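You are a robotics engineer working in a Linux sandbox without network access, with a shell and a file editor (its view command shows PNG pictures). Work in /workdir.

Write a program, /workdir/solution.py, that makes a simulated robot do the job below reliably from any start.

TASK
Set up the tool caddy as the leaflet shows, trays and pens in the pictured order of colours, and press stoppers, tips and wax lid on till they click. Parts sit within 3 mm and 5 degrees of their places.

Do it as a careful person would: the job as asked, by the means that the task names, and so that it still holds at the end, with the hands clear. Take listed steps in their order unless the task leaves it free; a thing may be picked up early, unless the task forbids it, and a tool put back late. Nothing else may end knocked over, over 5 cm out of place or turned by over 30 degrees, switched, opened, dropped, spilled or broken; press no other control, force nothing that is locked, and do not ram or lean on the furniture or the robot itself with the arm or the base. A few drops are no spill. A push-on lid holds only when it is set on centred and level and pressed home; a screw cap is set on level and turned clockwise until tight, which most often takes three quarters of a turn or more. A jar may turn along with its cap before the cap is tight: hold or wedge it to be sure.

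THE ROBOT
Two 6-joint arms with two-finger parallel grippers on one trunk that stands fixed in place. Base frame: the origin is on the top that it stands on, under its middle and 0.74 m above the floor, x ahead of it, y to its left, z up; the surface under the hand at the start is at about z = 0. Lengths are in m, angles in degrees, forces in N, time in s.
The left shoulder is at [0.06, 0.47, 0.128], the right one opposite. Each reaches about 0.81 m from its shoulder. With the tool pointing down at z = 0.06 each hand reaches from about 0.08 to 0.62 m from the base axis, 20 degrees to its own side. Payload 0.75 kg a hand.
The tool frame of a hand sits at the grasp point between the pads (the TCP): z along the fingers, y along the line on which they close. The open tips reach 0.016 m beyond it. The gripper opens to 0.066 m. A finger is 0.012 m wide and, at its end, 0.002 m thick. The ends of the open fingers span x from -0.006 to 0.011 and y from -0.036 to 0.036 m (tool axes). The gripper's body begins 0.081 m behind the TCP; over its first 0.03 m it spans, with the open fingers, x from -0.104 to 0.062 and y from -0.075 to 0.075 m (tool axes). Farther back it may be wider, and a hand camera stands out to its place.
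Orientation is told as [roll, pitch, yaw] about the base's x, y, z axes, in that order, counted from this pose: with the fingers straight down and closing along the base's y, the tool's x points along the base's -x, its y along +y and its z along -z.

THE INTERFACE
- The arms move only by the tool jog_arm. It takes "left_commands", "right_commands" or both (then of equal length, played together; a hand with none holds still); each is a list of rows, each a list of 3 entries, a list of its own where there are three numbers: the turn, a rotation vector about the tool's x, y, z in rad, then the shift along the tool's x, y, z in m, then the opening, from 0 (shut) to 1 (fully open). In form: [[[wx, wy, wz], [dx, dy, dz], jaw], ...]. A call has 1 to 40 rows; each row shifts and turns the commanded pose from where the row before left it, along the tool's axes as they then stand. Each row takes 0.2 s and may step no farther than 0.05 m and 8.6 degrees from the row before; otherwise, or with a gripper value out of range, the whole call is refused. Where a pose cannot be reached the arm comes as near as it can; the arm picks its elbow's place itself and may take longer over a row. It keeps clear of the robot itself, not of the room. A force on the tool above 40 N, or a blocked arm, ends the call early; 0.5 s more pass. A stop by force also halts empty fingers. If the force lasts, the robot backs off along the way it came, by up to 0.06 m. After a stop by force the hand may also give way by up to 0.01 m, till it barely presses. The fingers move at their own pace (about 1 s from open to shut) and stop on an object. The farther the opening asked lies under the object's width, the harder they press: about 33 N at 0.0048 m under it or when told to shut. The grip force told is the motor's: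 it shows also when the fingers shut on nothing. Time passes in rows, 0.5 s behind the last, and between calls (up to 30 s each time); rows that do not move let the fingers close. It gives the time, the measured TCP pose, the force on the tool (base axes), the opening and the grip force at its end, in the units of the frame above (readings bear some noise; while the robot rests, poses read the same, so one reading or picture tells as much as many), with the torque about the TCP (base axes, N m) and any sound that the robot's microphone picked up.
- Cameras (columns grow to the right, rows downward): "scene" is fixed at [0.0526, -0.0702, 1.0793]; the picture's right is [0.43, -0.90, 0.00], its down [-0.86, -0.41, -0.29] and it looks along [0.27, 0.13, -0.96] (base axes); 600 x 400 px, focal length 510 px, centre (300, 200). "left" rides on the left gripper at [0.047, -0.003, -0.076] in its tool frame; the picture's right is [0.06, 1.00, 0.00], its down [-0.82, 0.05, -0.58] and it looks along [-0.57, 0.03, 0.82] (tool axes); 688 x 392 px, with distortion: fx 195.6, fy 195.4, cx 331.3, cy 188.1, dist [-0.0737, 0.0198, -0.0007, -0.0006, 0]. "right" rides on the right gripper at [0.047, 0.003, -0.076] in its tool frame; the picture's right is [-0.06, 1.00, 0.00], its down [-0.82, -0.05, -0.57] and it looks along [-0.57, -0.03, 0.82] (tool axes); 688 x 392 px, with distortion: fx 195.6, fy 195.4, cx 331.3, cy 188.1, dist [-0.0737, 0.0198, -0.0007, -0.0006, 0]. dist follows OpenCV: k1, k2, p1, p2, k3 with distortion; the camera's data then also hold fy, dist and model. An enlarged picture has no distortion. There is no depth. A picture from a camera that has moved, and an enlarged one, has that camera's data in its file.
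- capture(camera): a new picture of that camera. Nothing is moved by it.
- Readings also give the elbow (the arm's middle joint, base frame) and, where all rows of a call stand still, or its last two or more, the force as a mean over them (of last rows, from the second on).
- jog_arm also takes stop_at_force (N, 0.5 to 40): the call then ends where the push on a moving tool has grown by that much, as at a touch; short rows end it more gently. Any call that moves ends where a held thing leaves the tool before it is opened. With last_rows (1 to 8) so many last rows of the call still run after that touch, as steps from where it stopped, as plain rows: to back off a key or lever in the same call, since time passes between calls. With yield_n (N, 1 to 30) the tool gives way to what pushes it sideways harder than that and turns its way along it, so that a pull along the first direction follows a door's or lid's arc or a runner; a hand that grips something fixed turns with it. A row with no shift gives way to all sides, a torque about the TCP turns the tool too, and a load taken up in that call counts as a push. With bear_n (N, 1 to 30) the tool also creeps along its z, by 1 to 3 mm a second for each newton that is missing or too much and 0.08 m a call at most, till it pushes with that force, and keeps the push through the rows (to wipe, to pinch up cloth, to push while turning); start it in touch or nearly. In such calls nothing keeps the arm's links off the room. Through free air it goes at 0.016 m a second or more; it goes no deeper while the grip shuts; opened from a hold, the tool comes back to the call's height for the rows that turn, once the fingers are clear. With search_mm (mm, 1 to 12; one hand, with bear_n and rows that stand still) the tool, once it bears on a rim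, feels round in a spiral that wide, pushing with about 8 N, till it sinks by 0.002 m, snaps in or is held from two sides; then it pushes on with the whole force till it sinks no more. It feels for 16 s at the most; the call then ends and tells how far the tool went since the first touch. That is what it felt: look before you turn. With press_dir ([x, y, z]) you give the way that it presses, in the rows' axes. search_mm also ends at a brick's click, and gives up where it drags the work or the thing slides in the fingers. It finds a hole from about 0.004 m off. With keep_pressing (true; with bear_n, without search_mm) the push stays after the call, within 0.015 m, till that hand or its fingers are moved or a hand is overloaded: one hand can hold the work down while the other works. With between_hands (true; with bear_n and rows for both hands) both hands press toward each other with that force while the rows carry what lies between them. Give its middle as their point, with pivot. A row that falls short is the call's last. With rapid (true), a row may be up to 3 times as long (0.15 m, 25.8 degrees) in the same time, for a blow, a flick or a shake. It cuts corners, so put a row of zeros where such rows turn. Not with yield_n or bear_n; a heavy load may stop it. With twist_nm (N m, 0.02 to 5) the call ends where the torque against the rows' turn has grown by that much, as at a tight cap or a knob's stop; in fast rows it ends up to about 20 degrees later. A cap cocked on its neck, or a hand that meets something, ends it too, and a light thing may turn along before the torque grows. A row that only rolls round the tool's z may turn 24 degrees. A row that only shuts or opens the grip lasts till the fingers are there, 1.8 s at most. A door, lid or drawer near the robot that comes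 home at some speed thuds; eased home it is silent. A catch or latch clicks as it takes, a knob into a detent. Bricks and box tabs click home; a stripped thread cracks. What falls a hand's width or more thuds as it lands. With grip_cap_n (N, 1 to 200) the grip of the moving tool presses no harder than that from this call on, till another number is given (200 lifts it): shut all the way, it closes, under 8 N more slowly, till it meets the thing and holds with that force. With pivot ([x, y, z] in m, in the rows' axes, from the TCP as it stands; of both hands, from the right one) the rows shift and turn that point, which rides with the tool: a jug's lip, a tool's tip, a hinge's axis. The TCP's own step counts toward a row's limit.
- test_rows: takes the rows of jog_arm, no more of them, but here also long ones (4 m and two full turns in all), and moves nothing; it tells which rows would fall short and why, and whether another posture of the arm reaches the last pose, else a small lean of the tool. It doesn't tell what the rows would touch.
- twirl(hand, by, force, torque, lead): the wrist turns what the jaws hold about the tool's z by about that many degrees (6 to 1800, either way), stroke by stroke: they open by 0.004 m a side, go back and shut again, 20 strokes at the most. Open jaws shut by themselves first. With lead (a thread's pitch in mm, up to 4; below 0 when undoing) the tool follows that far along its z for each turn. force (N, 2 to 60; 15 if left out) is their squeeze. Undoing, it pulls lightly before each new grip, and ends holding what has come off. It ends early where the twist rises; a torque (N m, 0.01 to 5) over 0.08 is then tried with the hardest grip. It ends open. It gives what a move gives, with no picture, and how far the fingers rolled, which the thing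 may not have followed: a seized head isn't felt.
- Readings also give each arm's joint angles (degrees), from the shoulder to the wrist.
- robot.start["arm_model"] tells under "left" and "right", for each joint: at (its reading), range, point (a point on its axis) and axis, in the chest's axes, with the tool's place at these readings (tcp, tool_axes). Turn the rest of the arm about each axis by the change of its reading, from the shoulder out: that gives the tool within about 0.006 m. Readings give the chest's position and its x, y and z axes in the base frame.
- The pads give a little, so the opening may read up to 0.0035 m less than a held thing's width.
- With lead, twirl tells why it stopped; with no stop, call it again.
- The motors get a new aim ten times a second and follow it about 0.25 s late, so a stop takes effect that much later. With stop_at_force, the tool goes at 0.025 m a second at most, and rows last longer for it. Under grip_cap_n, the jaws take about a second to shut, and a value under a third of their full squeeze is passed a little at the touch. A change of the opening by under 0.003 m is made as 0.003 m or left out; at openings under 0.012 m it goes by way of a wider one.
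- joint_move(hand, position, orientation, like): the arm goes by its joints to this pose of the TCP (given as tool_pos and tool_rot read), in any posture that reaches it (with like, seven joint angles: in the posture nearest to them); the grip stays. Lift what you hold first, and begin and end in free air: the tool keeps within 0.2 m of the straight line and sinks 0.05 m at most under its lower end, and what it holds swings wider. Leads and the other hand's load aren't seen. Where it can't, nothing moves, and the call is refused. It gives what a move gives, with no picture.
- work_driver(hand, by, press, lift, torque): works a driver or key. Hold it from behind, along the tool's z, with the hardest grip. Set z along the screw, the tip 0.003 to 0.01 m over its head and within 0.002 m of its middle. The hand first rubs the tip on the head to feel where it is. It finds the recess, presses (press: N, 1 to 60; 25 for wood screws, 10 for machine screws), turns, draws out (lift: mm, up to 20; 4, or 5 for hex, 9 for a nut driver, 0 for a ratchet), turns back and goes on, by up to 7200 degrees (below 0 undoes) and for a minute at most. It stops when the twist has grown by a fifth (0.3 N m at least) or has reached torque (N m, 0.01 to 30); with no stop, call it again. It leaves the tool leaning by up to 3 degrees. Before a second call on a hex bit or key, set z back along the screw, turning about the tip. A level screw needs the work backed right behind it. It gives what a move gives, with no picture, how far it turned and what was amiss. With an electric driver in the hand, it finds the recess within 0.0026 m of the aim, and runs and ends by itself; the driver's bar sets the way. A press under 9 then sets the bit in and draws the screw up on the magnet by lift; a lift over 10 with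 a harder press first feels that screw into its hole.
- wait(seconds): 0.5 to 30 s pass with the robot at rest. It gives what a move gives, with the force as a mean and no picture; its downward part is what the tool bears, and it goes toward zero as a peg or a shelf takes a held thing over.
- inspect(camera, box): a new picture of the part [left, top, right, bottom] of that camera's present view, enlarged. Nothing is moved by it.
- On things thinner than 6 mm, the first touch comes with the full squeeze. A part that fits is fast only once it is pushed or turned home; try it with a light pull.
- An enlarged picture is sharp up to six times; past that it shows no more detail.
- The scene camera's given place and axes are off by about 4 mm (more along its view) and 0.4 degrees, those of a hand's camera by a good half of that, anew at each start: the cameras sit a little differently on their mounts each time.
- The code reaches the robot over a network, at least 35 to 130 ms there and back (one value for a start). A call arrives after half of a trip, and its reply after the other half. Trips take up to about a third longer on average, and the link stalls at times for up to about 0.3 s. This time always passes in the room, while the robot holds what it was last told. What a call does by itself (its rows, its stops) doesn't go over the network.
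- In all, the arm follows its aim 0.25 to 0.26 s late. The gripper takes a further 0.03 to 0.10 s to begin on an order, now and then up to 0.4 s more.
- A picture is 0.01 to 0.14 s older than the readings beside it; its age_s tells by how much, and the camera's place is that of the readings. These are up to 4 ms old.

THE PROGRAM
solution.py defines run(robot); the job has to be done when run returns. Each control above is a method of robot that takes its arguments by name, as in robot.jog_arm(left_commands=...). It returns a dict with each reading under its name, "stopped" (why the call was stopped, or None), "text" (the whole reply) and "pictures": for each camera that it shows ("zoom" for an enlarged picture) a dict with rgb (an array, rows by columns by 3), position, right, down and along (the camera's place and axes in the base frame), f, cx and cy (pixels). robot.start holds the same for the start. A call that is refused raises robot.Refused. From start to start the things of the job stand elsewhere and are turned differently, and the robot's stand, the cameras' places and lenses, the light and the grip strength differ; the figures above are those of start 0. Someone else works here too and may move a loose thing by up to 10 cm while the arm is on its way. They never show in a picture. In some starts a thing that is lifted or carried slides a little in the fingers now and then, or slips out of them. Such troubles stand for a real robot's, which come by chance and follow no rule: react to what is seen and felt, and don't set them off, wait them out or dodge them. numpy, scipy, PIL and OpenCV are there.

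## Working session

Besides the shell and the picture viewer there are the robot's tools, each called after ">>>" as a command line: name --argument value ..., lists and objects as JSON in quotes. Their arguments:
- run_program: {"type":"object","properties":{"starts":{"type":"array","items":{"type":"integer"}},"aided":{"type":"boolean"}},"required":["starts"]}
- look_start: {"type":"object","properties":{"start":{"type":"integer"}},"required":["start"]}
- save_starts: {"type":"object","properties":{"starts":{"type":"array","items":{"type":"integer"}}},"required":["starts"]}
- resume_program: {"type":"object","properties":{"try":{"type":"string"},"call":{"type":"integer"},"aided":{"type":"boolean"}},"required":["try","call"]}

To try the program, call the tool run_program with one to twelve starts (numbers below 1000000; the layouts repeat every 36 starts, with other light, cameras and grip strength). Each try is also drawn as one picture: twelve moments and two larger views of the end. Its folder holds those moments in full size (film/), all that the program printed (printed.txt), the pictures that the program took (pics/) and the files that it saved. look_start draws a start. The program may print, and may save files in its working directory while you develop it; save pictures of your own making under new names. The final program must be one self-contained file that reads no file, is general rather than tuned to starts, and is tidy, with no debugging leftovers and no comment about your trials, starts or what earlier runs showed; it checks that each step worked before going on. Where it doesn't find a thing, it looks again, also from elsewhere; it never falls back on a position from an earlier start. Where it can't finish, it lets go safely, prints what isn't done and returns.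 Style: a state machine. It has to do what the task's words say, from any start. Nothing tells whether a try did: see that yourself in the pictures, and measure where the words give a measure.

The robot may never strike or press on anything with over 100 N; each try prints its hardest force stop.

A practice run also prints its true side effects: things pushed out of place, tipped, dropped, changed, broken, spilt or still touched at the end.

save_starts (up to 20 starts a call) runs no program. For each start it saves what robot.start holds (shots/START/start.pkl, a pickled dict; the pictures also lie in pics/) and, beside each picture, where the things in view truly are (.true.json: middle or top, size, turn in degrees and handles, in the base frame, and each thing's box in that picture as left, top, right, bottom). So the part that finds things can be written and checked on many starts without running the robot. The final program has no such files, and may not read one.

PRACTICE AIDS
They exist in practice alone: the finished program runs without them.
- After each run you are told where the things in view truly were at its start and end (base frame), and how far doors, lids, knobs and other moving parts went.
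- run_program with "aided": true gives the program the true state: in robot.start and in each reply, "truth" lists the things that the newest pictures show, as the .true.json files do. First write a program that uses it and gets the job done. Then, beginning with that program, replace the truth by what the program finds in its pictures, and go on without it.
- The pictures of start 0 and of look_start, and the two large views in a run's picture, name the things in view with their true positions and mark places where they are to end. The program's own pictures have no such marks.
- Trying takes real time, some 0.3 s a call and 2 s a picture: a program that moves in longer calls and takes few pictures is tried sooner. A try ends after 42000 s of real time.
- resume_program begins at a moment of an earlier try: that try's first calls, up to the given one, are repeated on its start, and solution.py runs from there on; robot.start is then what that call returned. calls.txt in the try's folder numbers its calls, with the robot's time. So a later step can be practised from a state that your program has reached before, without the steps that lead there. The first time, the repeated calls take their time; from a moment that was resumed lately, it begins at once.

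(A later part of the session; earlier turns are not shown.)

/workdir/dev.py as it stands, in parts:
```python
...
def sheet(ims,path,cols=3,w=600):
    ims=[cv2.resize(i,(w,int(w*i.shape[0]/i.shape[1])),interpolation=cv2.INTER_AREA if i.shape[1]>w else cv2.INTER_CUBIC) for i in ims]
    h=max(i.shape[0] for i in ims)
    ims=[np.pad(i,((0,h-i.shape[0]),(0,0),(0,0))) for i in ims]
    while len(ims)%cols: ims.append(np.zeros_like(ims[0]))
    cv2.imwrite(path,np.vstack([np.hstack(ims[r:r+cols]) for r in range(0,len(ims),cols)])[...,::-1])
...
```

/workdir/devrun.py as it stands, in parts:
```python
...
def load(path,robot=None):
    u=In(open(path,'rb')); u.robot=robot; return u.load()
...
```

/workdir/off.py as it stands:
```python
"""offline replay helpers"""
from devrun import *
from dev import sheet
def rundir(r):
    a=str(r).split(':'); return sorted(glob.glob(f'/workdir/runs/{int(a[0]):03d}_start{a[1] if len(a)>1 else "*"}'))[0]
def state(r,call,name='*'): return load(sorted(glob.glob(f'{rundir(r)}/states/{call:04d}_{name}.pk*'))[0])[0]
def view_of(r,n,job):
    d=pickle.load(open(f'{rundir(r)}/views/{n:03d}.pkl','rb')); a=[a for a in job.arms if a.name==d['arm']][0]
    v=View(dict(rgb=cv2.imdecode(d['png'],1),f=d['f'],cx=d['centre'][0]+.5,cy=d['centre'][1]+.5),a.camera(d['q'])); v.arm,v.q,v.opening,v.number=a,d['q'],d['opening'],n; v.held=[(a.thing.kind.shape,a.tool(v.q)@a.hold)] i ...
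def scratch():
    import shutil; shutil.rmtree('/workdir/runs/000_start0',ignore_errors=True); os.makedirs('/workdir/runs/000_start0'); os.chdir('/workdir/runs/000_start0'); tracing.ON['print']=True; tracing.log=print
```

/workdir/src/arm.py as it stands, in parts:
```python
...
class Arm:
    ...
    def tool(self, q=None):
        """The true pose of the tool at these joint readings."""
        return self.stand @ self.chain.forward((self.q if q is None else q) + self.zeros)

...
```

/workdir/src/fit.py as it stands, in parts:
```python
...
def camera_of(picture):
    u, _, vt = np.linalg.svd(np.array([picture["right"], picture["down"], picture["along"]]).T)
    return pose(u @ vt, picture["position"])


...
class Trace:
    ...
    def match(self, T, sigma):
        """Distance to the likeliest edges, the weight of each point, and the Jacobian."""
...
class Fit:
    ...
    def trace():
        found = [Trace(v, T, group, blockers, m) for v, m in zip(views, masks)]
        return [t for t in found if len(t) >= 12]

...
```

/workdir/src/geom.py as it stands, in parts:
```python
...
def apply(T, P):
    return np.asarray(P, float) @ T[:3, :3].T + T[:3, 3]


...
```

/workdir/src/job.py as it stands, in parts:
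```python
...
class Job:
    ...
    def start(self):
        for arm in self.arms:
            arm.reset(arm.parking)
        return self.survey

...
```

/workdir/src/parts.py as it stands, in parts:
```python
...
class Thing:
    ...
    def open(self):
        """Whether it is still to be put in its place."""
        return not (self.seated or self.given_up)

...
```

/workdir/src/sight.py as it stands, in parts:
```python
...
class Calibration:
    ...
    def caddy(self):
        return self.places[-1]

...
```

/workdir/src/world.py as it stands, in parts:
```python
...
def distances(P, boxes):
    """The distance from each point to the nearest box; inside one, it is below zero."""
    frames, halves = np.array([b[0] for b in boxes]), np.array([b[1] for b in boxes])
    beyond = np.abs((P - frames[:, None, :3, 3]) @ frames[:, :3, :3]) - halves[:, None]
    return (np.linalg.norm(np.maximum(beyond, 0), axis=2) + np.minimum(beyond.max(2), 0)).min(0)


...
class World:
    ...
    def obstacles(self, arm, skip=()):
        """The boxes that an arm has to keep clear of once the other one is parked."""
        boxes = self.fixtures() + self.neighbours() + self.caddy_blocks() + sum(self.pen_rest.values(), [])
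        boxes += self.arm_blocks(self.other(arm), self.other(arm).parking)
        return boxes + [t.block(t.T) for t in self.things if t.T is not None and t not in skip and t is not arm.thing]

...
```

```bash
cd /workdir && cat devrun.py; cat ed.py; cat src/tracing.py; cat fv.py
```

```text
"""dev harness: traces, checkpoints and resuming"""
import sys,os,pickle,glob,time,traceback,json
sys.path.insert(0,'/workdir/src')
import cv2; cv2.setNumThreads(1)
import tracing, job as J, parts
from job import *
np.set_printoptions(precision=2,suppress=True,linewidth=200)
class Proxy:
    def __init__(s,robot): s.r=robot; s.Refused=robot.Refused; s.start=robot.start; s.n=0; s.t=robot.start.get('t',0); s.last=robot.start
    def __getattr__(s,name):
        f=getattr(s.r,name)
        def call(**k):
            s.n+=1; r=f(**k)
            if 't' in r and 'left_tool_pos' in r: s.t=r['t']; s.last=r; s.moved=s.n
            if r.get('truth'): tracing.ON['truth']=r['truth']
            return r
        return call
NAMED={k:v for k,v in vars(parts).items() if isinstance(v,Kind)}
class Out(pickle.Pickler):
    def persistent_id(s,o):
        if isinstance(o,Proxy): return 'robot'
        if isinstance(o,Kind): return [k for k,v in NAMED.items() if v is o][0]
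class In(pickle.Unpickler):
    robot=None
    def persistent_load(s,i): return s.robot if i=='robot' else NAMED[i]
def save(job,state,p):
    os.makedirs('states',exist_ok=True)
    for v in job.views or []: v.cache={}
    job.world.hands={}
    for a in job.arms: a.reply={k:v for k,v in a.reply.items() if k!='pictures'}
    Out(open(f'states/{p.n:04d}_{state.__name__}.pkl','wb')).dump((job,state.__name__,p.n,tracing.ON['n']))
def load(path,robot=None):
    u=In(open(path,'rb')); u.robot=robot; return u.load()
def run(robot):
    tracing.ON['print']=True; p=Proxy(robot); t0=time.time(); conf=json.load(open('/workdir/conf.json'))
    if conf.get('resume') and robot.start.get('t',1)>0:
        job,name,p.n,tracing.ON['n']=load(conf['resume'],p); state=getattr(job,conf.get('state') or name)
        if conf.get('exec'): exec(conf['exec'])
    else: job=Job(p); state=job.start
    while state:
        save(job,state,p)
        tracing.log(f'[{p.n} t={p.t:.0f} cpu={time.process_time():.0f}] {state.__name__} {job.thing.name if job.thing and state.__name__ in ("locate","insert","check") else ""}')
        if conf.get('stop') and eval(conf['stop']): break
        try: state=state()
        except Exception as why:
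            tracing.log('    SETBACK',job.thing and job.thing.name,why,'at',' < '.join(f'{f.name}:{f.lineno}' for f in traceback.extract_tb(why.__traceback__)[:0:-1]),f'call {p.n}')
            Out(open(f'states/{p.n:04d}_setback.pk','wb')).dump((job,'setback',p.n,tracing.ON['n']))
            if not isinstance(why,(Setback,robot.Refused)): tracing.log(traceback.format_exc()); break
            state=job.setback(why)
            if conf.get('halt') and eval(conf['halt']): break
    job.report()
def sub(path,a,b,count=1):
    path='/workdir/'+path if '/' in path or path.startswith('dev') else '/workdir/src/'+path
    s=open(path).read(); assert a in s,(path,a[:60]); open(path,'w').write(s.replace(a,b,count))
def between(path,a,b,new):
    """replace from the start of a up to (not including) b"""
    path='/workdir/src/'+path; s=open(path).read(); i=s.index(a); j=s.index(b,i) if b else len(s); open(path,'w').write(s[:i]+new+s[j:])
"""dev only: lines that start with 'trace' are removed by the build"""
import numpy as np, cv2, os, pickle
ON={'print':False,'views':[], 'n':0}
def fmt(a):
    if isinstance(a,np.ndarray): return '['+' '.join(f'{x:.1f}' for x in a.ravel())+']'
    if isinstance(a,(float,np.floating)): return f'{a:.2f}'
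    return str(a)
def trace(*a):
    if ON['print']: log('    .',*[fmt(x) for x in a])
def log(*a):
    with open('trace.txt','a') as f: print(*a,file=f)
def trace_sound(r):
    for l in r['text'].split('\n'):
        if not l.startswith(('t:','left_','right_','chest','left joints','right joints','stops so far')): trace('>>',l[:200])
def trace_view(v):
    ON['n']+=1; v.number=ON['n']
    if ON['print']:
        os.makedirs('views',exist_ok=True)
        pickle.dump(dict(png=cv2.imencode('.png',v.rgb)[1],f=v.f,centre=v.centre,q=v.q,opening=v.opening,arm=v.arm.name),open(f'views/{v.number:03d}.pkl','wb'))
def trace_fit(tag,view,fit,T0=None):
    if not ON['print']: return
    im=view.rgb.copy()
    for t in fit.traces:
        if t.view is view:
            uv,_=t.lines(fit.T); w=t.match(fit.T,1.0)[1]/t.weight
            for p,x in zip(uv,w): cv2.circle(im,(int(p[0]*4),int(p[1]*4)),4,(0,255,0) if x>0.4 else (255,0,255),-1,cv2.LINE_AA,2)
    os.makedirs('fits',exist_ok=True); name=f"{view.number:03d}_{tag.replace(' ','-')}"
    cv2.putText(im,f'{name} {fit.score:.2f}',(4,16),0,0.55,(255,255,0),1); cv2.imwrite(f'fits/{name}.jpg',im[...,::-1])
    d=''
    if T0 is not None:
        d=fmt((fit.T[:3,3]-T0[:3,3])*1000)+fmt(np.degrees(cv2.Rodrigues(fit.T[:3,:3]@T0[:3,:3].T)[0]))
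    trace('fit',name,fit.score,d)

def trace_move(arm,start,goal,free):
    if ON['print']:
        with open('moves.pkl','ab') as f: pickle.dump((arm.name,start,goal,arm.q,arm.aim,arm.bias.copy(),arm.play(arm.q),free),f)

def trace_call(*a): pass
# fv.py RUN numbers...: sheet of fit overlays
from dev import *
a=sys.argv[1].split(':'); run=sorted(glob.glob(f'/workdir/runs/{int(a[0]):03d}_start{a[1] if len(a)>1 else "*"}'))[0]
files=[f for n in sys.argv[2:] for f in sorted(glob.glob(f'{run}/fits/{int(n.split("_")[0]):03d}_{n.split("_")[1] if "_" in n else ""}*'))]
ims=[cv2.convertScaleAbs(cv2.imread(f)[...,::-1],alpha=1.25) for f in files]
sheet(ims,'v/a.png',2 if len(ims)<5 else 3,620 if len(ims)<5 else 470); print(ims[0].shape)
```

```bash
cd /workdir && cat > t24.py <<'E'
from off import *
job=state('30:3',311,'setback') if glob.glob(rundir('30:3')+'/states/0311_setback*') else None
j0=state('30:3',310,'pick')
w=j0.world; arm=j0.arm
print('leaflet',w.leaflet[:3,3]*1000,'\n',w.leaflet[:3,:3],'middle',w.middle,'caddy',w.caddy[:3,3])
print('thing',j0.thing.name,j0.thing.T[:3,3]*1000)
print('start tool',arm.tool()[:3,3]*1000, arm.q/RAD)
a=job.arm; print('stop tool',a.tool()[:3,3]*1000,'\n',a.tool()[:3,:3],a.q/RAD, a.force, a.reply['text'])
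g=j0.thing.T@j0.grasp.G; print('goal',g[:3,3]*1000,'\n',g[:3,:3])
T=a.tool(); P=apply(T,HAND_BODY); print('hand max x',P[P[:,0].argmax()]*1000,'min z',P[P[:,2].argmin()]*1000)
print([ (i,round(distances(P,[b]).min()*1000)) for i,b in enumerate(w.obstacles(arm))])
E
python3 t24.py; sed -n 305,315p runs/030_start3/calls.txt | cut -c1-200
```

```text
leaflet [ 525.5    -105.        6.5981] 
 [[ 0.     0.5   -0.866]
 [-1.     0.    -0.   ]
 [ 0.     0.866  0.5  ]] middle 0.0025000000000000577 caddy [ 0.2214  0.0002 -0.0006]
thing stopper of the blue tray [698.8604 253.1669   5.781 ]
start tool [652.7517 297.929   91.5966] [  5.5121  51.3234  40.8058  34.9153  76.4565 159.8099]
stop tool [673.2966 270.836   65.7171] 
 [[-0.8604 -0.4316  0.271 ]
 [-0.5087  0.6946 -0.5088]
 [ 0.0314 -0.5756 -0.8171]] [ 8.7663 51.4419 46.2551 33.9991 62.0773 27.7006] [-9.1  0.6  1.3] t: 524.3
left_tool_pos: [0.6797, 0.2745, 0.0705]
left_tool_rot: [-37.9, 1.2, 29.4]
left_wrist_force: [-9.1, 0.6, 1.3]
left_ft_torque: [0.56, -1.41, 1.1]
left_grip_width: 0.0442
left_grip_force: 0.1
left_joint angles: [8.8, 51.5, 0.0, 46.3, 34.0, 62.1, 27.7]
left_elbow: [0.329, 0.4282, 0.268]
right_tool_pos: [0.3006, -0.4698, 0.3008]
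right_tool_rot: [-0.2, -0.2, 0.2]
right_wrist_force: [-1.8, 0.3, -1.7]
right_ft_torque: [-0.06, -0.11, 0.02]
right_grip_width: 0.0661
right_grip_force: 0.2
right_joint angles: [0.2, -20.9, 0.0, 97.2, -0.2, 103.5, -0.1]
right_elbow: [0.0091, -0.47, 0.43]
left joints allow a turn about the tool's z of: [200.0, -140.0]
chest position: [-0.0, -0.0001, 0.1281]
chest axes: [[1.0, -0.0003, 0.0002], [0.0003, 1.0, 0.0001], [-0.0002, -0.0001, 1.0]]
stops so far: 1, the hardest at 81 N
stopped in row 21 (left hand): the force on the tool passed its limit at 81 N (the readings are from after the stop); the commanded pose is now the measured one
goal [684.3447 249.4526  20.1927] 
 [[-0.4653  0.8116  0.3533]
 [ 0.6426  0.5842 -0.4958]
 [-0.6088 -0.0037 -0.7933]]
hand max x [747.43   359.9308 164.5472] min z [639.4628 378.4302  85.4089]
[(0, 612), (1, 612), (2, 627), (3, 632), (4, 616), (5, 630), (6, 444), (7, 463), (8, 497), (9, 444), (10, 463), (11, 837), (12, 824), (13, 824), (14, 877), (15, 836), (16, 134), (17, 842), (18, 252), (19, 347), (20, 440), (21, 676), (22, 736), (23, 679), (24, 632), (25, 695), (26, 635), (27, 653), (28, 715), (29, 656), (30, 846), (31, 793), (32, 743), (33, 749), (34, 826), (35, 784), (36, 769), (37, 360), (38, 393), (39, 433), (40, 478), (41, 428), (42, 461), (43, 497), (44, 134), (45, 370), (46, 494), (47, 675), (48, 627), (49, 650), (50, 517), (51, 645), (52, 705)]
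305 512.1 s jog_arm
306 512.2 s inspect
307 515.1 s jog_arm
308 515.2 s inspect
309 518.9 s jog_arm
310 519.0 s inspect
311 524.3 s jog_arm
312 525.3 s jog_arm
313 526.7 s jog_arm
314 527.5 s joint_move
315 529.0 s jog_arm
```

View /workdir/runs/030_start3/film.png

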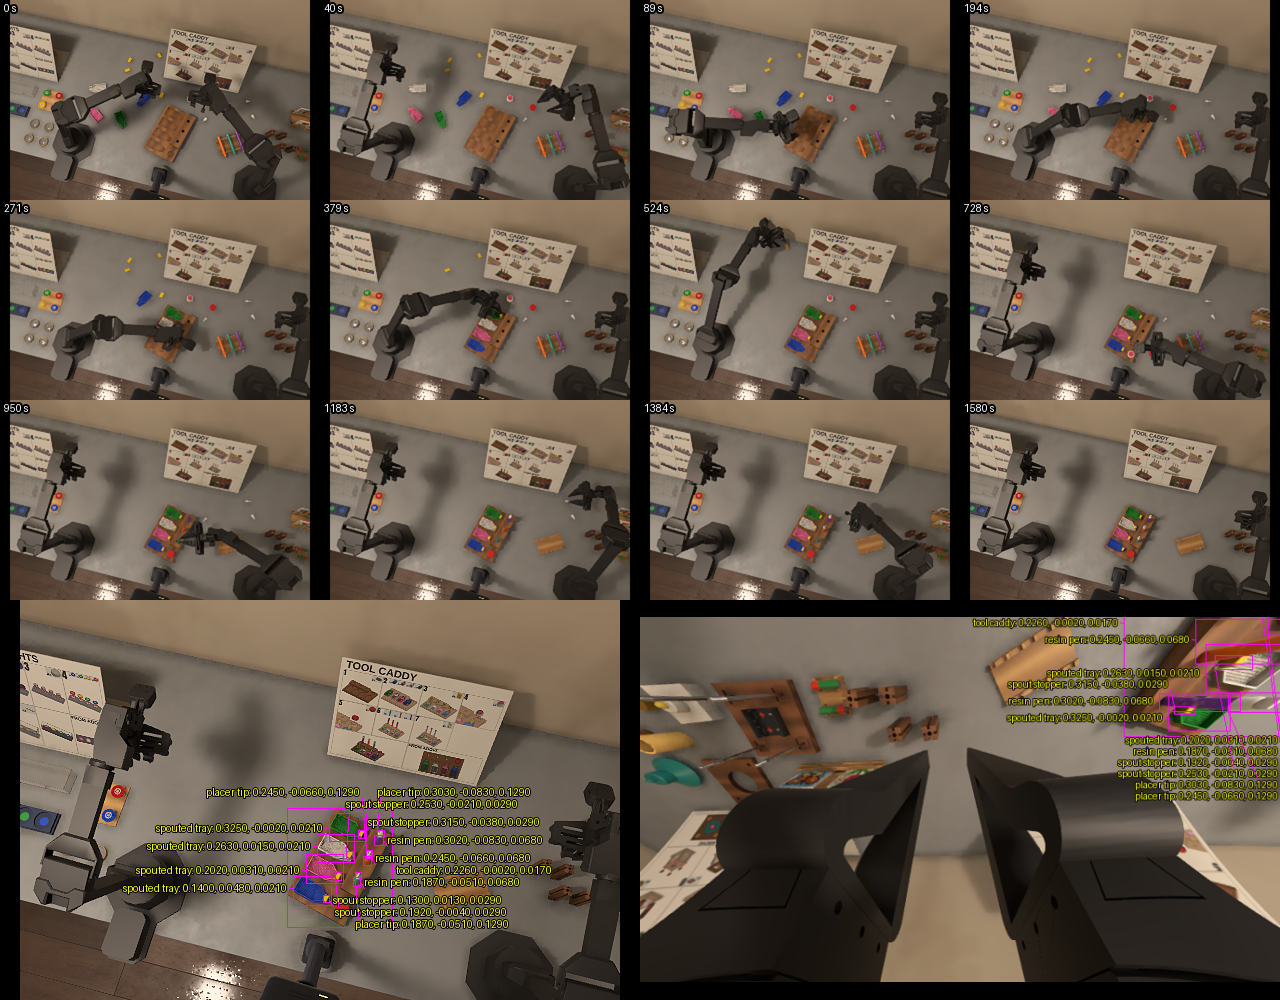

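```bash
cd /workdir && cat > t25.py <<'E'
from off import *
import pickle
ims=[]
for s in range(36):
    st=pickle.load(open(f'shots/{s}/start.pkl','rb')); p=st['pictures']['scene']
    cam=camera_of(p)
    xs=np.arange(0.3,1.0,0.002); ys=np.arange(-0.9,1.0,0.004)
    P=np.stack(np.meshgrid(xs,ys,[0.0],indexing='ij'),-1).reshape(-1,3)
    C=apply(inv(cam),P); uv=C[:,:2]/C[:,2:]*p['f']+[p['cx']-.5,p['cy']-.5]
    im=cv2.remap(p['rgb'],uv[:,0].reshape(len(xs),-1).astype('f4'),uv[:,1].reshape(len(xs),-1).astype('f4'),cv2.INTER_LINEAR)
    im=im[::-1,::-1].copy()
    for x in (0.7,0.75,0.8):
        r=int(len(xs)-1-(x-0.3)/0.002); im[r,::6]=(255,0,0)
    cv2.putText(im,str(s),(4,16),0,0.55,(255,255,0),1)
    ims.append(im)
sheet(ims[:12],'v/a.png',4,400)
E
python3 t25.py
```

```text
(no output)
```

View /workdir/v/a.png

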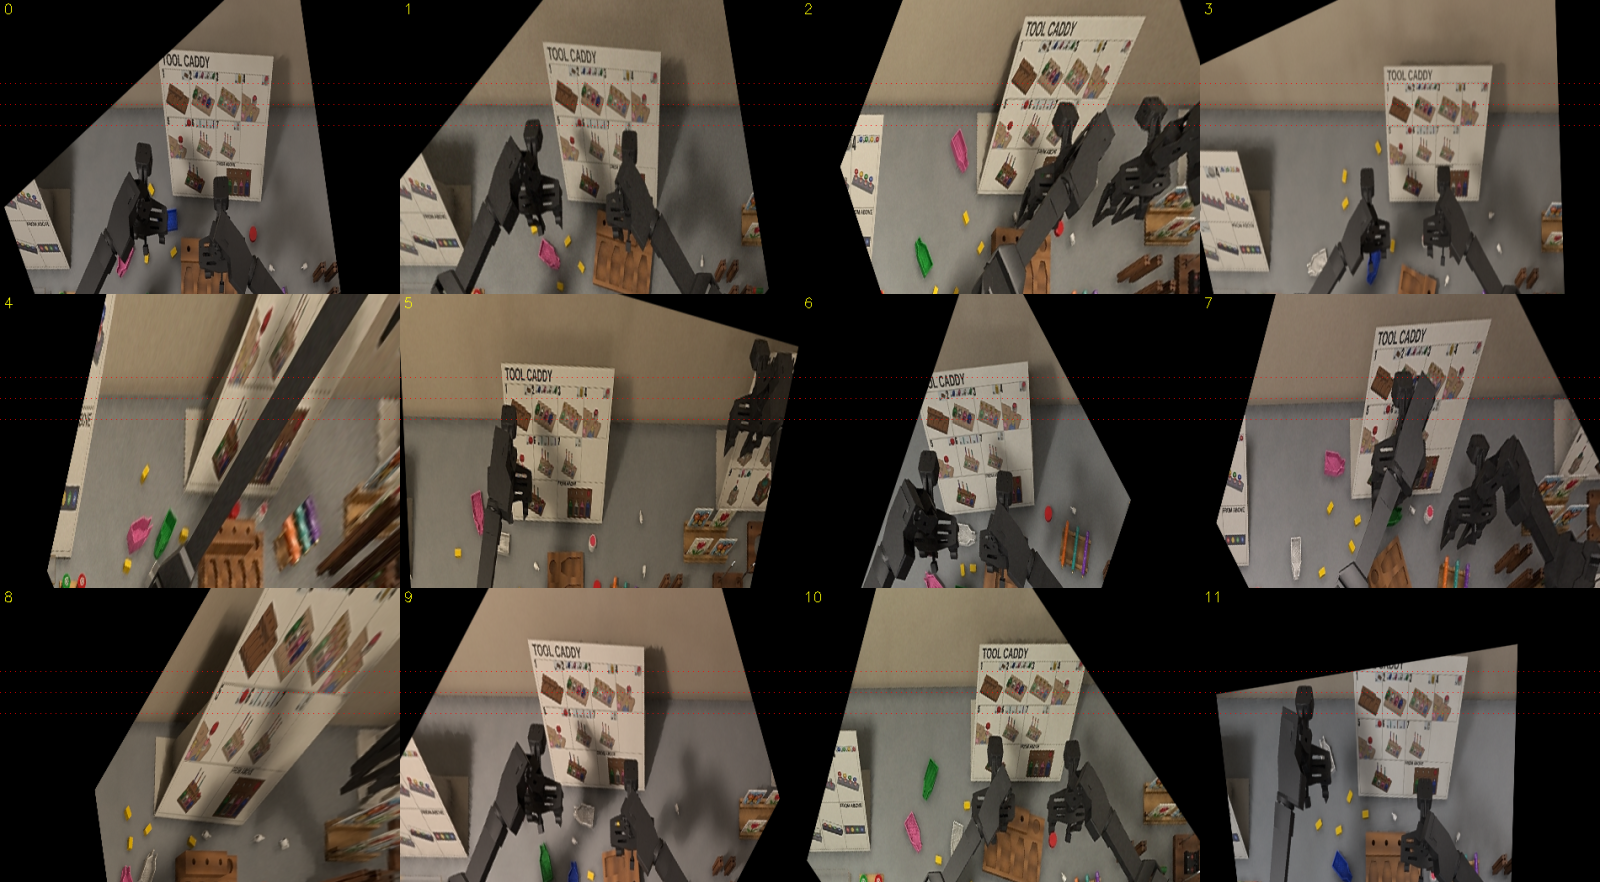

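```bash
cd /workdir && cat > t25.py <<'E'
from off import *
import pickle,re
leaf={}
for f in sorted(glob.glob('runs/0*/trace.txt')):
    s=int(f.split('start')[1].split('/')[0])
    for l in open(f):
        m=re.match(r'\s+\. leaflet \S+ \[(\S+) (\S+)',l)
        if m: leaf[s]=float(m[1])
for s in range(36):
    st=pickle.load(open(f'shots/{s}/start.pkl','rb')); p=st['pictures']['scene']
    cam=camera_of(p)
    xs=np.arange(0.6,0.85,0.002); ys=np.arange(-0.7,0.7,0.004)
    P=np.stack(np.meshgrid(xs,ys,[0.0],indexing='ij'),-1).reshape(-1,3)
    C=apply(inv(cam),P); uv=C[:,:2]/C[:,2:]*p['f']+[p['cx']-.5,p['cy']-.5]
    im=cv2.remap(p['rgb'],uv[:,0].reshape(len(xs),-1).astype('f4'),uv[:,1].reshape(len(xs),-1).astype('f4'),cv2.INTER_LINEAR).astype(float)
    c=(im[...,0]-im[...,2])/(im.sum(2)+1)
    c=cv2.GaussianBlur(c,(0,0),1.5)
    d=np.clip(np.diff(c,axis=0),0,0.01).sum(1)
    print(s,round(xs[d.argmax()]*1000+1),leaf.get(s), leaf.get(s) and round(xs[d.argmax()]*1000+1-leaf[s]))
E
python3 t25.py | awk '{printf "%s | ", $0} END {print ""}'; grep -n "def find_leaflet" -A32 src/sight.py
```

```text
0 741 None None | 1 745 514.7 230 | 2 747 526.5 221 | 3 731 525.5 206 | 4 755 509.0 246 | 5 695 461.9 233 | 6 733 496.5 237 | 7 753 None None | 8 677 None None | 9 735 None None | 10 763 None None | 11 733 None None | 12 727 None None | 13 723 519.6 203 | 14 689 None None | 15 747 None None | 16 751 None None | 17 739 None None | 18 743 None None | 19 753 None None | 20 741 None None | 21 691 None None | 22 755 None None | 23 739 None None | 24 731 None None | 25 739 None None | 26 737 None None | 27 739 None None | 28 677 None None | 29 741 537.0 204 | 30 749 None None | 31 749 None None | 32 743 None None | 33 745 None None | 34 753 None None | 35 745 None None | 
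250:def find_leaflet(views):
251-    """The leaflet's pose and how well its print matches."""
252-    standing = lambda x, y, turn: pose(rz(turn) @ SHEET_LEAN, [x, y, 0.004])
253-    tries = [match_sheet(views, standing(x, 0.05, turn * RAD), 0.006, (550, 12))
254-             for x in np.arange(0.3, 0.72, 0.03) for turn in range(-24, 25, 8)]
255-    score, T = max(tries, key=lambda t: t[0])
256-    for step, turn in ((0.016, 4), (0.008, 2), (0.004, 1)):
257-        x, y, now = T[0, 3], T[1, 3], heading(-T[:3, 2])
258-        tries = [match_sheet(views, standing(x + i * step, y, now + j * turn * RAD), 0.003, (30, 3))
259-                 for i in (-1, 0, 1) for j in (-1, 0, 1)]
260-        score, T = max(tries, key=lambda t: t[0])
261-    return T, score
262-
263-
264-def read_order(view, leaflet, kind, drawn):
265-    """The colours in which one view shows a row of drawn parts, and the least certainty among them."""
266-    T = match_sheet([view], leaflet, 0.002, (12, 12))[1]
267-    image, seen = sheet_picture([view], T, MM, (0, 0))
268-    if not all(seen[int(v), int(u)] for spots in drawn for u, v in spots):
269-        return None, 0.0
270-    image = image / np.percentile(image[seen], 70, axis=0)
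271-    hue, saturation, _ = (a[0] for a in hsv([[sample(image, np.array(spots)).mean(0) for spots in drawn]]))
272-    table = {colour: ramp(-saturation, -0.18, 0.1) if colour == "white" else
273-             ramp(-hue_gap(hue, colour), -35, 30) * ramp(saturation, 0.03, 0.04) for colour in kind.colours}
274-    order = max(itertools.permutations(kind.colours), key=lambda o: sum(table[c][k] for k, c in enumerate(o)))
275-    return list(order), min(table[c][k] for k, c in enumerate(order))
276-
277-
278-# ---------------------------------------------------------- finding a part
279-
280-def outline(view, kind, T):
281-    return cv2.convexHull(view.project(apply(T, kind.face)).astype(np.float32))[:, 0]
282-
```

```bash
cd /workdir && cat src/sight.py
```

```text
from arm import *

# ------------------------------------------------------------------- seeing

# Hue (degrees), the spread allowed in it, and the least saturation, with the table taken as grey.
COLOURS = {"pink": (-33, 15, 0.25), "wax": (-13, 13, 0.4), "red": (-1, 12, 0.5), "orange": (25, 11, 0.66),
           "wood": (28, 13, 0.3), "yellow": (53, 12, 0.5), "green": (130, 28, 0.3), "teal": (180, 22, 0.3),
           "blue": (227, 20, 0.35), "purple": (270, 22, 0.35)}


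def ramp(x, middle, width):
    return np.clip(0.5 + (x - middle) / width, 0, 1)


def hsv(image):
    return cv2.split(cv2.cvtColor(np.ascontiguousarray(image, np.float32), cv2.COLOR_RGB2HSV))


def hue_gap(hue, colour):
    return np.abs((hue - COLOURS[colour][0] + 180) % 360 - 180)


def surroundings(value, size):
    """The brightness with everything bright that is narrower than size pixels taken out."""
    shrink = max(1.0, size / 15)
    small = cv2.resize(value, None, fx=1 / shrink, fy=1 / shrink, interpolation=cv2.INTER_AREA)
    disc = cv2.getStructuringElement(cv2.MORPH_ELLIPSE, (int(size / shrink) | 1,) * 2)
    return cv2.resize(cv2.morphologyEx(small, cv2.MORPH_OPEN, disc), value.shape[::-1]) + 0.02


def likeness(image, colour):
    """How much each pixel of a balanced image looks like a colour, from 0 to 1."""
    hue, saturation, value = hsv(image)
    _, span, least = COLOURS[colour]
    return ramp(-hue_gap(hue, colour), -span, 6) * ramp(saturation, least, 0.1) * ramp(value, 0.16, 0.08)


def colour_masks(image, colour, widths):
    """Masks of the pixels of a colour; white is what is brighter than the surroundings of these widths."""
    if colour != "white":
        return [likeness(image, colour) > 0.5]
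    _, saturation, value = hsv(image)
    lifts = [value / surroundings(value, width) * (saturation < 0.24) * (value > 0.4) for width in widths]
    return [lift > least for lift in lifts for least in (1.14, 1.35)]


def table_grey(views):
    """The table's colour in one camera: the commonest in its views of the table."""
    pixels = np.vstack([v.rgb[::8, ::8].reshape(-1, 3) for v in views]).astype(np.float32) + 1
    pixels = pixels[pixels.sum(1) > 0.6 * np.median(pixels.sum(1))]
    cast = np.log(pixels[:, [0, 2]] / pixels[:, 1:2])
    middle = np.median(cast, 0)
    for radius in (0.2, 0.15, 0.1, 0.1, 0.07):
        near = np.linalg.norm(cast - middle, axis=1) < radius
        middle = cast[near].mean(0)
    return (np.exp([middle[0], 0, middle[1]]) * np.median(pixels[near, 1])).astype(np.float32)


def balanced(view):
    """The view's colours as shares of the table's."""
    if "balanced" not in view.cache:
        view.cache["balanced"] = cv2.GaussianBlur(view.rgb.astype(np.float32), (0, 0), 0.8) / view.arm.grey
    return view.cache["balanced"]


def finger_mask(view):
    """The pixels that the hand's own fingers cover."""
    if "fingers" not in view.cache:
        tool = view.pose @ inv(view.arm.mount)
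        heights = np.r_[FINGER[:-1, 0], -0.06, -0.08]
        view.cache["fingers"] = cover(view, [apply(tool, finger_corners(view.opening, side, heights[k:k + 2]))
                                             for side in (-1, 1) for k in range(4)], 6)
    return view.cache["fingers"]


def flatten(views, plane, shape, cell, masks=None):
    """The views laid on a plane (x along columns, y along rows): balanced colours and what is seen."""
    columns, rows = (np.arange(n, dtype=np.float32) * cell for n in shape[::-1])
    image, best = np.zeros(shape + (3,), np.float32), np.zeros(shape, np.float32)
    for view, mask in zip(views, masks or [finger_mask(v) for v in views]):
        M = inv(view.pose) @ plane
        H = np.array([[view.f, 0, view.centre[0]], [0, view.f, view.centre[1]], [0, 0, 1]]) @ M[:3, [0, 1, 3]]
        warp = lambda a, how: cv2.warpPerspective(a, H * [cell, cell, 1], shape[::-1], flags=how | cv2.WARP_INVERSE_MAP)
        free = np.pad(1 - mask[1:-1, 1:-1], 1)
        ex, ey, ez = inv(M)[:3, 3]
        ahead = M[2, 0] * columns + M[2, 1] * rows[:, None] + M[2, 3] > 0.02
        steep = ez ** 2 / ((columns - ex) ** 2 + (rows[:, None] - ey) ** 2 + ez ** 2) * ahead * warp(free, cv2.INTER_NEAREST)
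        better = steep > best
        if better.any():
            image[better], best[better] = warp(balanced(view), cv2.INTER_LINEAR)[better], steep[better]
    return image, best > 0.08


def caddy_guesses(views, low, high, count=3):
    """Poses of the caddy-sized wooden rectangles that the views show between two corners, best first."""
    cell, size = 0.005, 76
    plane = pose(None, [low[0] - size * cell / 2, low[1] - size * cell / 2, 0.018])
    shape = tuple((np.subtract(high, low)[::-1] / cell).astype(int) + size)
    image, seen = flatten(views, plane, shape, cell)
    wood = (2 * likeness(image, "wood") - 1).astype(np.float32) * seen
    x, y = np.meshgrid(*[(np.arange(size) - size / 2 + 0.5) * cell] * 2)
    angles = np.arange(0, 180, 4) * RAD
    scores = []
    for a in angles:
        beyond = np.maximum(np.abs(x * math.cos(a) + y * math.sin(a)) - CADDY.half[0],
                            np.abs(y * math.cos(a) - x * math.sin(a)) - CADDY.half[1])
        stencil = np.where(beyond < 0, 1.0, -1.0 * (beyond < 0.03)).astype(np.float32)
        scores.append(cv2.matchTemplate(wood, stencil, cv2.TM_CCORR) / np.abs(stencil).sum())
    score, turn = np.max(scores, 0), np.argmax(scores, 0)
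    found = []
    for _ in range(count):
        _, best, _, (column, row) = cv2.minMaxLoc(score)
        place = np.r_[np.add(low, (np.array([column, row]) - 0.5) * cell), 0]
        found.append((best, pose(rz(angles[turn[row, column]]), place)))
        cv2.circle(score, (column, row), 24, -1, -1)
    return found


def fit_caddy(view, group, guess, doubt, mask):
    """The caddy's pose as one view shows it, from a guess that may be off by doubt (m)."""
    loose = spread(0.03, 6)
    fit = fit_pose([view], group, guess, loose, min(doubt, 0.012), masks=[mask], slide=doubt)
    return fit_pose([view], group, fit.T, loose, 0.004, masks=[mask])


def seek_caddy(view, group, near, mask):
    """The best fit of the caddy anywhere within 0.12 m of a pose."""
    guess = caddy_guesses([view], near[:2, 3] - 0.12, near[:2, 3] + 0.12, 1)[0][1]
    guess = guess @ pose(rz(math.pi * (guess[:3, 0] @ near[:3, 0] < 0)))
    best = Fit(guess)
    for turn in (0, 180, 5, 185, -5, 175):
        best = max(best, fit_caddy(view, group, guess @ pose(rz(turn * RAD)), 0.025, mask), key=lambda f: f.score)
        if best.score > 0.8:
            break
    return best


class Calibration:
    """Finds the arms' errors, and the caddy's place, from the caddy's pose in their cameras."""

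    def __init__(self, arms):
        self.arms, self.sightings, self.places = arms, [], []

    def begin(self, T):
        """Starts a new place of the caddy."""
        self.places.append(self.standing(T))

    @staticmethod
    def standing(T):
        return pose(rz(heading(T[:3, 0])), T[:3, 3] * [1, 1, 0])

    @property
    def caddy(self):
        return self.places[-1]

    def moved(self, view, fit):
        """Whether a fit shows the caddy farther from its place than the arm's errors explain."""
        known = sum(s[0] is view.arm for s in self.sightings)
        return gap(fit.T, self.caddy)[0] > (0.07, 0.04, 0.02, 0.012)[min(known, 3)]

    def add(self, view, fit):
        doubt = np.linalg.inv(fit.information + spread(0.03, 6))
        self.sightings.append((view.arm, view.q, inv(view.pose) @ fit.T, doubt, len(self.places) - 1))
        for _ in range(3 if len(self.sightings) < 12 else 1):
            self.improve()

    def improve(self):
        size = len(Arm.SPREAD)
        prior = 1 / np.r_[Arm.SPREAD, Arm.SPREAD, np.full(3 * len(self.places), 1.0)] ** 2
        H = np.diag(prior)
        g = -prior * np.r_[self.arms[0].errors, self.arms[1].errors, np.zeros(3 * len(self.places))]
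        for arm, q, seen, doubt, number in self.sightings:
            caddy, camera = self.places[number], arm.camera(q)
            axes, points, _ = arm.chain.frames(q + arm.zeros)
            turns = np.vstack([np.eye(3), axes @ arm.stand[:3, :3].T, camera[:3, :3].T])
            about = np.vstack([[apply(arm.stand, arm.chain.shoulder)] * 3, apply(arm.stand, points), [camera[:3, 3]] * 3])
            swing = np.c_[np.cross(turns, caddy[:3, 3] - about), turns]
            motions = np.vstack([np.eye(3, 6), swing[:9], np.c_[camera[:3, :3].T, np.zeros((3, 3))], swing[9:]])
            into = np.kron(np.eye(2), caddy[:3, :3].T)
            J = np.zeros((6, len(g)))
            first = size * self.arms.index(arm)
            J[:, first:first + size] = into @ motions.T
            J[:, 2 * size + 3 * number:][:, :3] = -into[:, [0, 1, 5]]
            joints = J[:, first + 6:first + 12]
            miss = offset_of(caddy, camera @ seen)
            W = np.linalg.inv(doubt + joints @ joints.T * (0.04 * RAD) ** 2)
            W /= 1 + (miss @ W @ miss / 30 if len(self.sightings) > 8 else 0)
            H += J.T @ W @ J
            g -= J.T @ W @ miss
        step = np.linalg.solve(H, g)
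        for k, arm in enumerate(self.arms):
            arm.calibrate(arm.errors + step[k * size:(k + 1) * size])
        self.places = [shifted(T @ pose(rz(turn)), [x, y, 0])
                       for T, (x, y, turn) in zip(self.places, step[2 * size:].reshape(-1, 3))]


# -------------------------------------------------------------- the leaflet

# The leaflet's frame lies in the middle of its lower edge: x to the reader's right, y up the sheet.
SHEET = np.array([0.42, 0.297])
SHEET_LEAN = rz(-90 * RAD) @ rx(60 * RAD)
# Printed areas, in mm from the top left corner, with their darkness.
INK = [(0.5, [(12, 6), (187, 6), (187, 26), (12, 26)]), (1.0, [(14, 90), (32, 56), (104, 80), (88, 112)]),
       (0.6, [(114, 88), (132, 58), (204, 80), (186, 112)]), (0.5, [(214, 88), (232, 58), (304, 80), (286, 112)]),
       (0.4, [(311, 64), (382, 92), (372, 117), (311, 117)]), (0.4, [(10, 162), (81, 182), (74, 203), (10, 203)]),
       (0.5, [(125, 181), (136, 162), (193, 176), (182, 201)]), (0.5, [(226, 181), (236, 162), (291, 176), (280, 201)]),
       (1.0, [(64, 265), (80, 237), (154, 258), (139, 286)]), (1.0, [(254, 220), (362, 220), (362, 286), (254, 286)])]
TRAYS_DRAWN = [[(u, v) for u in range(c - 5, c + 6) for v in range(254, 276, 2)] for c in (268, 294, 320, 346)]
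PENS_DRAWN = [[(u + j, v + k) for j in range(-4, 5) for k in range(-4, 5)]
              for u, v in ((90, 225), (106, 230), (122, 235))]


def on_sheet(uv):
    return level((np.asarray(uv, float) * MM - [SHEET[0] / 2, SHEET[1]]) * [1, -1], 0)


def sheet_picture(views, T, cell, border):
    """The views laid on the leaflet's plane, the right way up, with a border (mm) round the sheet."""
    plane = T @ pose(rx(math.pi), on_sheet([-np.asarray(border)])[0])
    shape = tuple(((SHEET + 2 * MM * np.asarray(border)) / cell).astype(int)[::-1])
    return flatten(views, plane, shape, cell)


def ink_contrast(image, seen, cell):
    """Darkness against the surroundings, so that shadows don't count."""
    seen = seen.astype(np.float32)
    dark = -np.log(image.mean(2) + 0.05) * seen
    blur = lambda a: cv2.GaussianBlur(a, (0, 0), 0.03 / cell)
    return np.clip(dark - blur(dark) / (blur(seen) + 1e-3), -0.4, 0.6) * seen


def ink_stencil(cell):
    fine = np.zeros((297, 420), np.float32)
    for darkness, corners in INK:
        cv2.fillConvexPoly(fine, np.array(corners), darkness)
    stencil = cv2.resize(fine, None, fx=MM / cell, fy=MM / cell, interpolation=cv2.INTER_AREA)
    return stencil - cv2.GaussianBlur(stencil, (0, 0), 0.03 / cell)


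def match_sheet(views, T, cell, border):
    """Slides the leaflet's print over the plane of T: the correlation and the pose at the best place."""
    stencil = ink_stencil(cell)
    contrast = ink_contrast(*sheet_picture(views, T, cell, border), cell)
    power = cv2.matchTemplate(contrast ** 2, np.ones_like(stencil), cv2.TM_CCORR) + 0.004 * stencil.size
    _, score, _, place = cv2.minMaxLoc(cv2.matchTemplate(contrast, stencil, cv2.TM_CCORR) / np.sqrt(power))
    slide = np.array(place) * cell - np.asarray(border) * MM
    return score / np.linalg.norm(stencil), T @ pose(None, [slide[0], -slide[1], 0])


def find_leaflet(views):
    """The leaflet's pose and how well its print matches."""
    standing = lambda x, y, turn: pose(rz(turn) @ SHEET_LEAN, [x, y, 0.004])
    tries = [match_sheet(views, standing(x, 0.05, turn * RAD), 0.006, (550, 12))
             for x in np.arange(0.3, 0.72, 0.03) for turn in range(-24, 25, 8)]
    score, T = max(tries, key=lambda t: t[0])
    for step, turn in ((0.016, 4), (0.008, 2), (0.004, 1)):
        x, y, now = T[0, 3], T[1, 3], heading(-T[:3, 2])
        tries = [match_sheet(views, standing(x + i * step, y, now + j * turn * RAD), 0.003, (30, 3))
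                 for i in (-1, 0, 1) for j in (-1, 0, 1)]
        score, T = max(tries, key=lambda t: t[0])
    return T, score


def read_order(view, leaflet, kind, drawn):
    """The colours in which one view shows a row of drawn parts, and the least certainty among them."""
    T = match_sheet([view], leaflet, 0.002, (12, 12))[1]
    image, seen = sheet_picture([view], T, MM, (0, 0))
    if not all(seen[int(v), int(u)] for spots in drawn for u, v in spots):
        return None, 0.0
    image = image / np.percentile(image[seen], 70, axis=0)
    hue, saturation, _ = (a[0] for a in hsv([[sample(image, np.array(spots)).mean(0) for spots in drawn]]))
    table = {colour: ramp(-saturation, -0.18, 0.1) if colour == "white" else
             ramp(-hue_gap(hue, colour), -35, 30) * ramp(saturation, 0.03, 0.04) for colour in kind.colours}
    order = max(itertools.permutations(kind.colours), key=lambda o: sum(table[c][k] for k, c in enumerate(o)))
    return list(order), min(table[c][k] for k, c in enumerate(order))


# ---------------------------------------------------------- finding a part

def outline(view, kind, T):
    return cv2.convexHull(view.project(apply(T, kind.face)).astype(np.float32))[:, 0]


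def patches(view, kind, colour, mask):
    """The patches of a part's colour in a view: a window's corner, the patch and the free pixels in it, and its centre."""
    scale = view.pixels_per_m(view.on_level([view.width / 2, view.height / 2], 0))
    (a, b, c), boxes = np.sort(2 * kind.half), []
    for pixels in colour_masks(balanced(view), colour, (0.01 * scale, 1.6 * b * scale)):
        joined = cv2.morphologyEx((pixels & (mask == 0)).astype(np.uint8), cv2.MORPH_CLOSE, np.ones((int(0.004 * scale) | 1,) * 2, np.uint8))
        for contour in cv2.findContours(joined, cv2.RETR_EXTERNAL, cv2.CHAIN_APPROX_SIMPLE)[0]:
            hull = cv2.convexHull(contour)[:, 0]
            box = np.array([hull.min(0), hull.max(0)])
            size = view.pixels_per_m(view.on_level(box.mean(0), a / 2))
            if (0.2 * a * b < cv2.contourArea(hull) / size ** 2 < 2.5 * b * c and size > 500
                    and all(np.abs(box - other).max() > 0.1 * b * size for other in boxes)):
                boxes.append(box)
                low, high = np.maximum(box[0] - int(0.6 * c * size), 0), box[1] + int(0.6 * c * size)
                free = mask[low[1]:high[1], low[0]:high[0]] == 0
                yield low, cv2.fillConvexPoly(np.zeros(free.shape, np.uint8), hull - low, 1) * free, free, box.mean(0)


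def overlap(view, kind, T, low, patch, free):
    """Slides a part's outline over a patch: the share that they have in common, and the pose there."""
    corners = outline(view, kind, T)
    shrink = min(1.0, 40 / np.ptp(corners, axis=0).max())
    origin = corners.min(0) - 1 / shrink
    stencil = np.zeros(tuple((np.ptp(corners, axis=0) * shrink + 3).astype(int)[::-1]), np.uint8)
    cv2.fillConvexPoly(stencil, np.round((corners - origin) * shrink * 16).astype(np.int32), 1, shift=4)
    stencil = stencil.astype(np.float32)
    small = lambda a: np.pad(cv2.resize(a.astype(np.float32), None, fx=shrink, fy=shrink, interpolation=cv2.INTER_AREA), 22)
    patch, free = small(patch), small(free)
    common = cv2.matchTemplate(patch, stencil, cv2.TM_CCORR)
    shown = cv2.matchTemplate(free, stencil, cv2.TM_CCORR)
    share = common / (patch.sum() + 0.7 * shown + 0.3 * stencil.sum() - common)
    _, best, _, place = cv2.minMaxLoc(share)
    middle = apply(T, kind.face.mean(0))
    moved = view.on_level(view.project(middle) + (np.array(place) - 22) / shrink + low - origin, middle[2])
    return best, shifted(T, moved - middle)


def fit_resting(view, kind, T, reach, mask, blockers=(), height=0.0004):
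    """Fits a part that rests at about the height and tilt of T."""
    prior = freed(spread([0.01, 0.01, height], [0.5, 0.5, 15], pose(T[:3, :3].T, kind.middle)), 12 * (kind is TIP))
    fit = fit_pose([view], kind.group, T, prior, reach, blockers, [mask])
    if 0.55 < fit.score < 0.88:
        fit = max(fit, fit_pose([view], kind.group, fit.T, prior, 0.001, blockers, [mask], 0.004), key=lambda f: f.score)
    return fit


def on_bare_table(view, kind, T):
    """The share of the ring round a part that has no colour of its own."""
    corners = cv2.convexHull(view.project(apply(T, kind.hull)).astype(np.float32))[:, 0]
    out = corners - corners.mean(0)
    ring = corners + out / np.linalg.norm(out, axis=1, keepdims=True) * 0.006 * view.pixels_per_m(T[:3, 3])
    return float((hsv(sample(balanced(view), ring[None]))[1] < 0.25).mean())


def outline_guesses(view, kind, rest, patch):
    """The poses in one way of resting whose outlines cover a patch best, each with the share covered."""
    (R, floor, headings), (*window, centre) = rest, patch
    middle = view.on_level(centre, apply(kind.resting(R, np.zeros(3), floor), kind.middle)[2])
    tries = [overlap(view, kind, kind.resting(rz(a * RAD) @ R, middle, floor), *window) for a in headings]
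    found = []
    for share, T in sorted(tries, key=lambda t: -t[0]):
        if share > 0.45 and len(found) < 4 and all(gap(kind.nearest(T, other), other)[1] > 25 * RAD for _, other in found):
            about = pose(None, apply(T, kind.middle))
            for turn in (4, -4, 2, -2) if kind.half.max() > 0.03 else ():
                turned = about @ pose(rz(turn * RAD)) @ inv(about) @ T
                share, T = max((share, T), overlap(view, kind, turned, *window), key=lambda t: t[0])
            found.append((share, T))
    return found


def judged(view, kind, fit, share, mask):
    """The best of a fit and its twins, with a merit of up to 2.3 and its lead over the next best way to lie."""
    twins = [fit] + [fit_resting(view, kind, fit.T @ twin, 0.002, mask) for twin in kind.twins]
    fit = max(twins, key=lambda f: f.score)
    others = [f.score for f in twins if gap(kind.nearest(f.T, fit.T), fit.T)[1] > 40 * RAD]
    fit.lead = fit.score - max(others, default=0)
    fit.merit = fit.score + share + 0.3 * (kind is PEN or on_bare_table(view, kind, fit.T))
    return fit


def sightings(view, kind, colour, mask, rests, near=None, within=0.13):
    """Fits of a part to the patches of its colour; the usual way of resting is favoured."""
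    found = []
    for patch in patches(view, kind, colour, mask):
        if near is not None and np.linalg.norm((view.on_level(patch[-1], near[2]) - near)[:2]) > within:
            continue
        guesses = [(share, T, 0.1 * (rest is kind.rests[0])) for rest in rests for share, T in outline_guesses(view, kind, rest, patch)]
        most = max((share for share, _, _ in guesses), default=0)
        fits = [(fit_resting(view, kind, T, 0.003, mask), share, usual) for share, T, usual in guesses if share > most - 0.15 - usual]
        if fits:
            fit, share, usual = max(fits, key=lambda f: f[0].score + 0.5 * f[1] + f[2])
            found.append(judged(view, kind, fit, share + usual - 0.1, mask))
    return found
```

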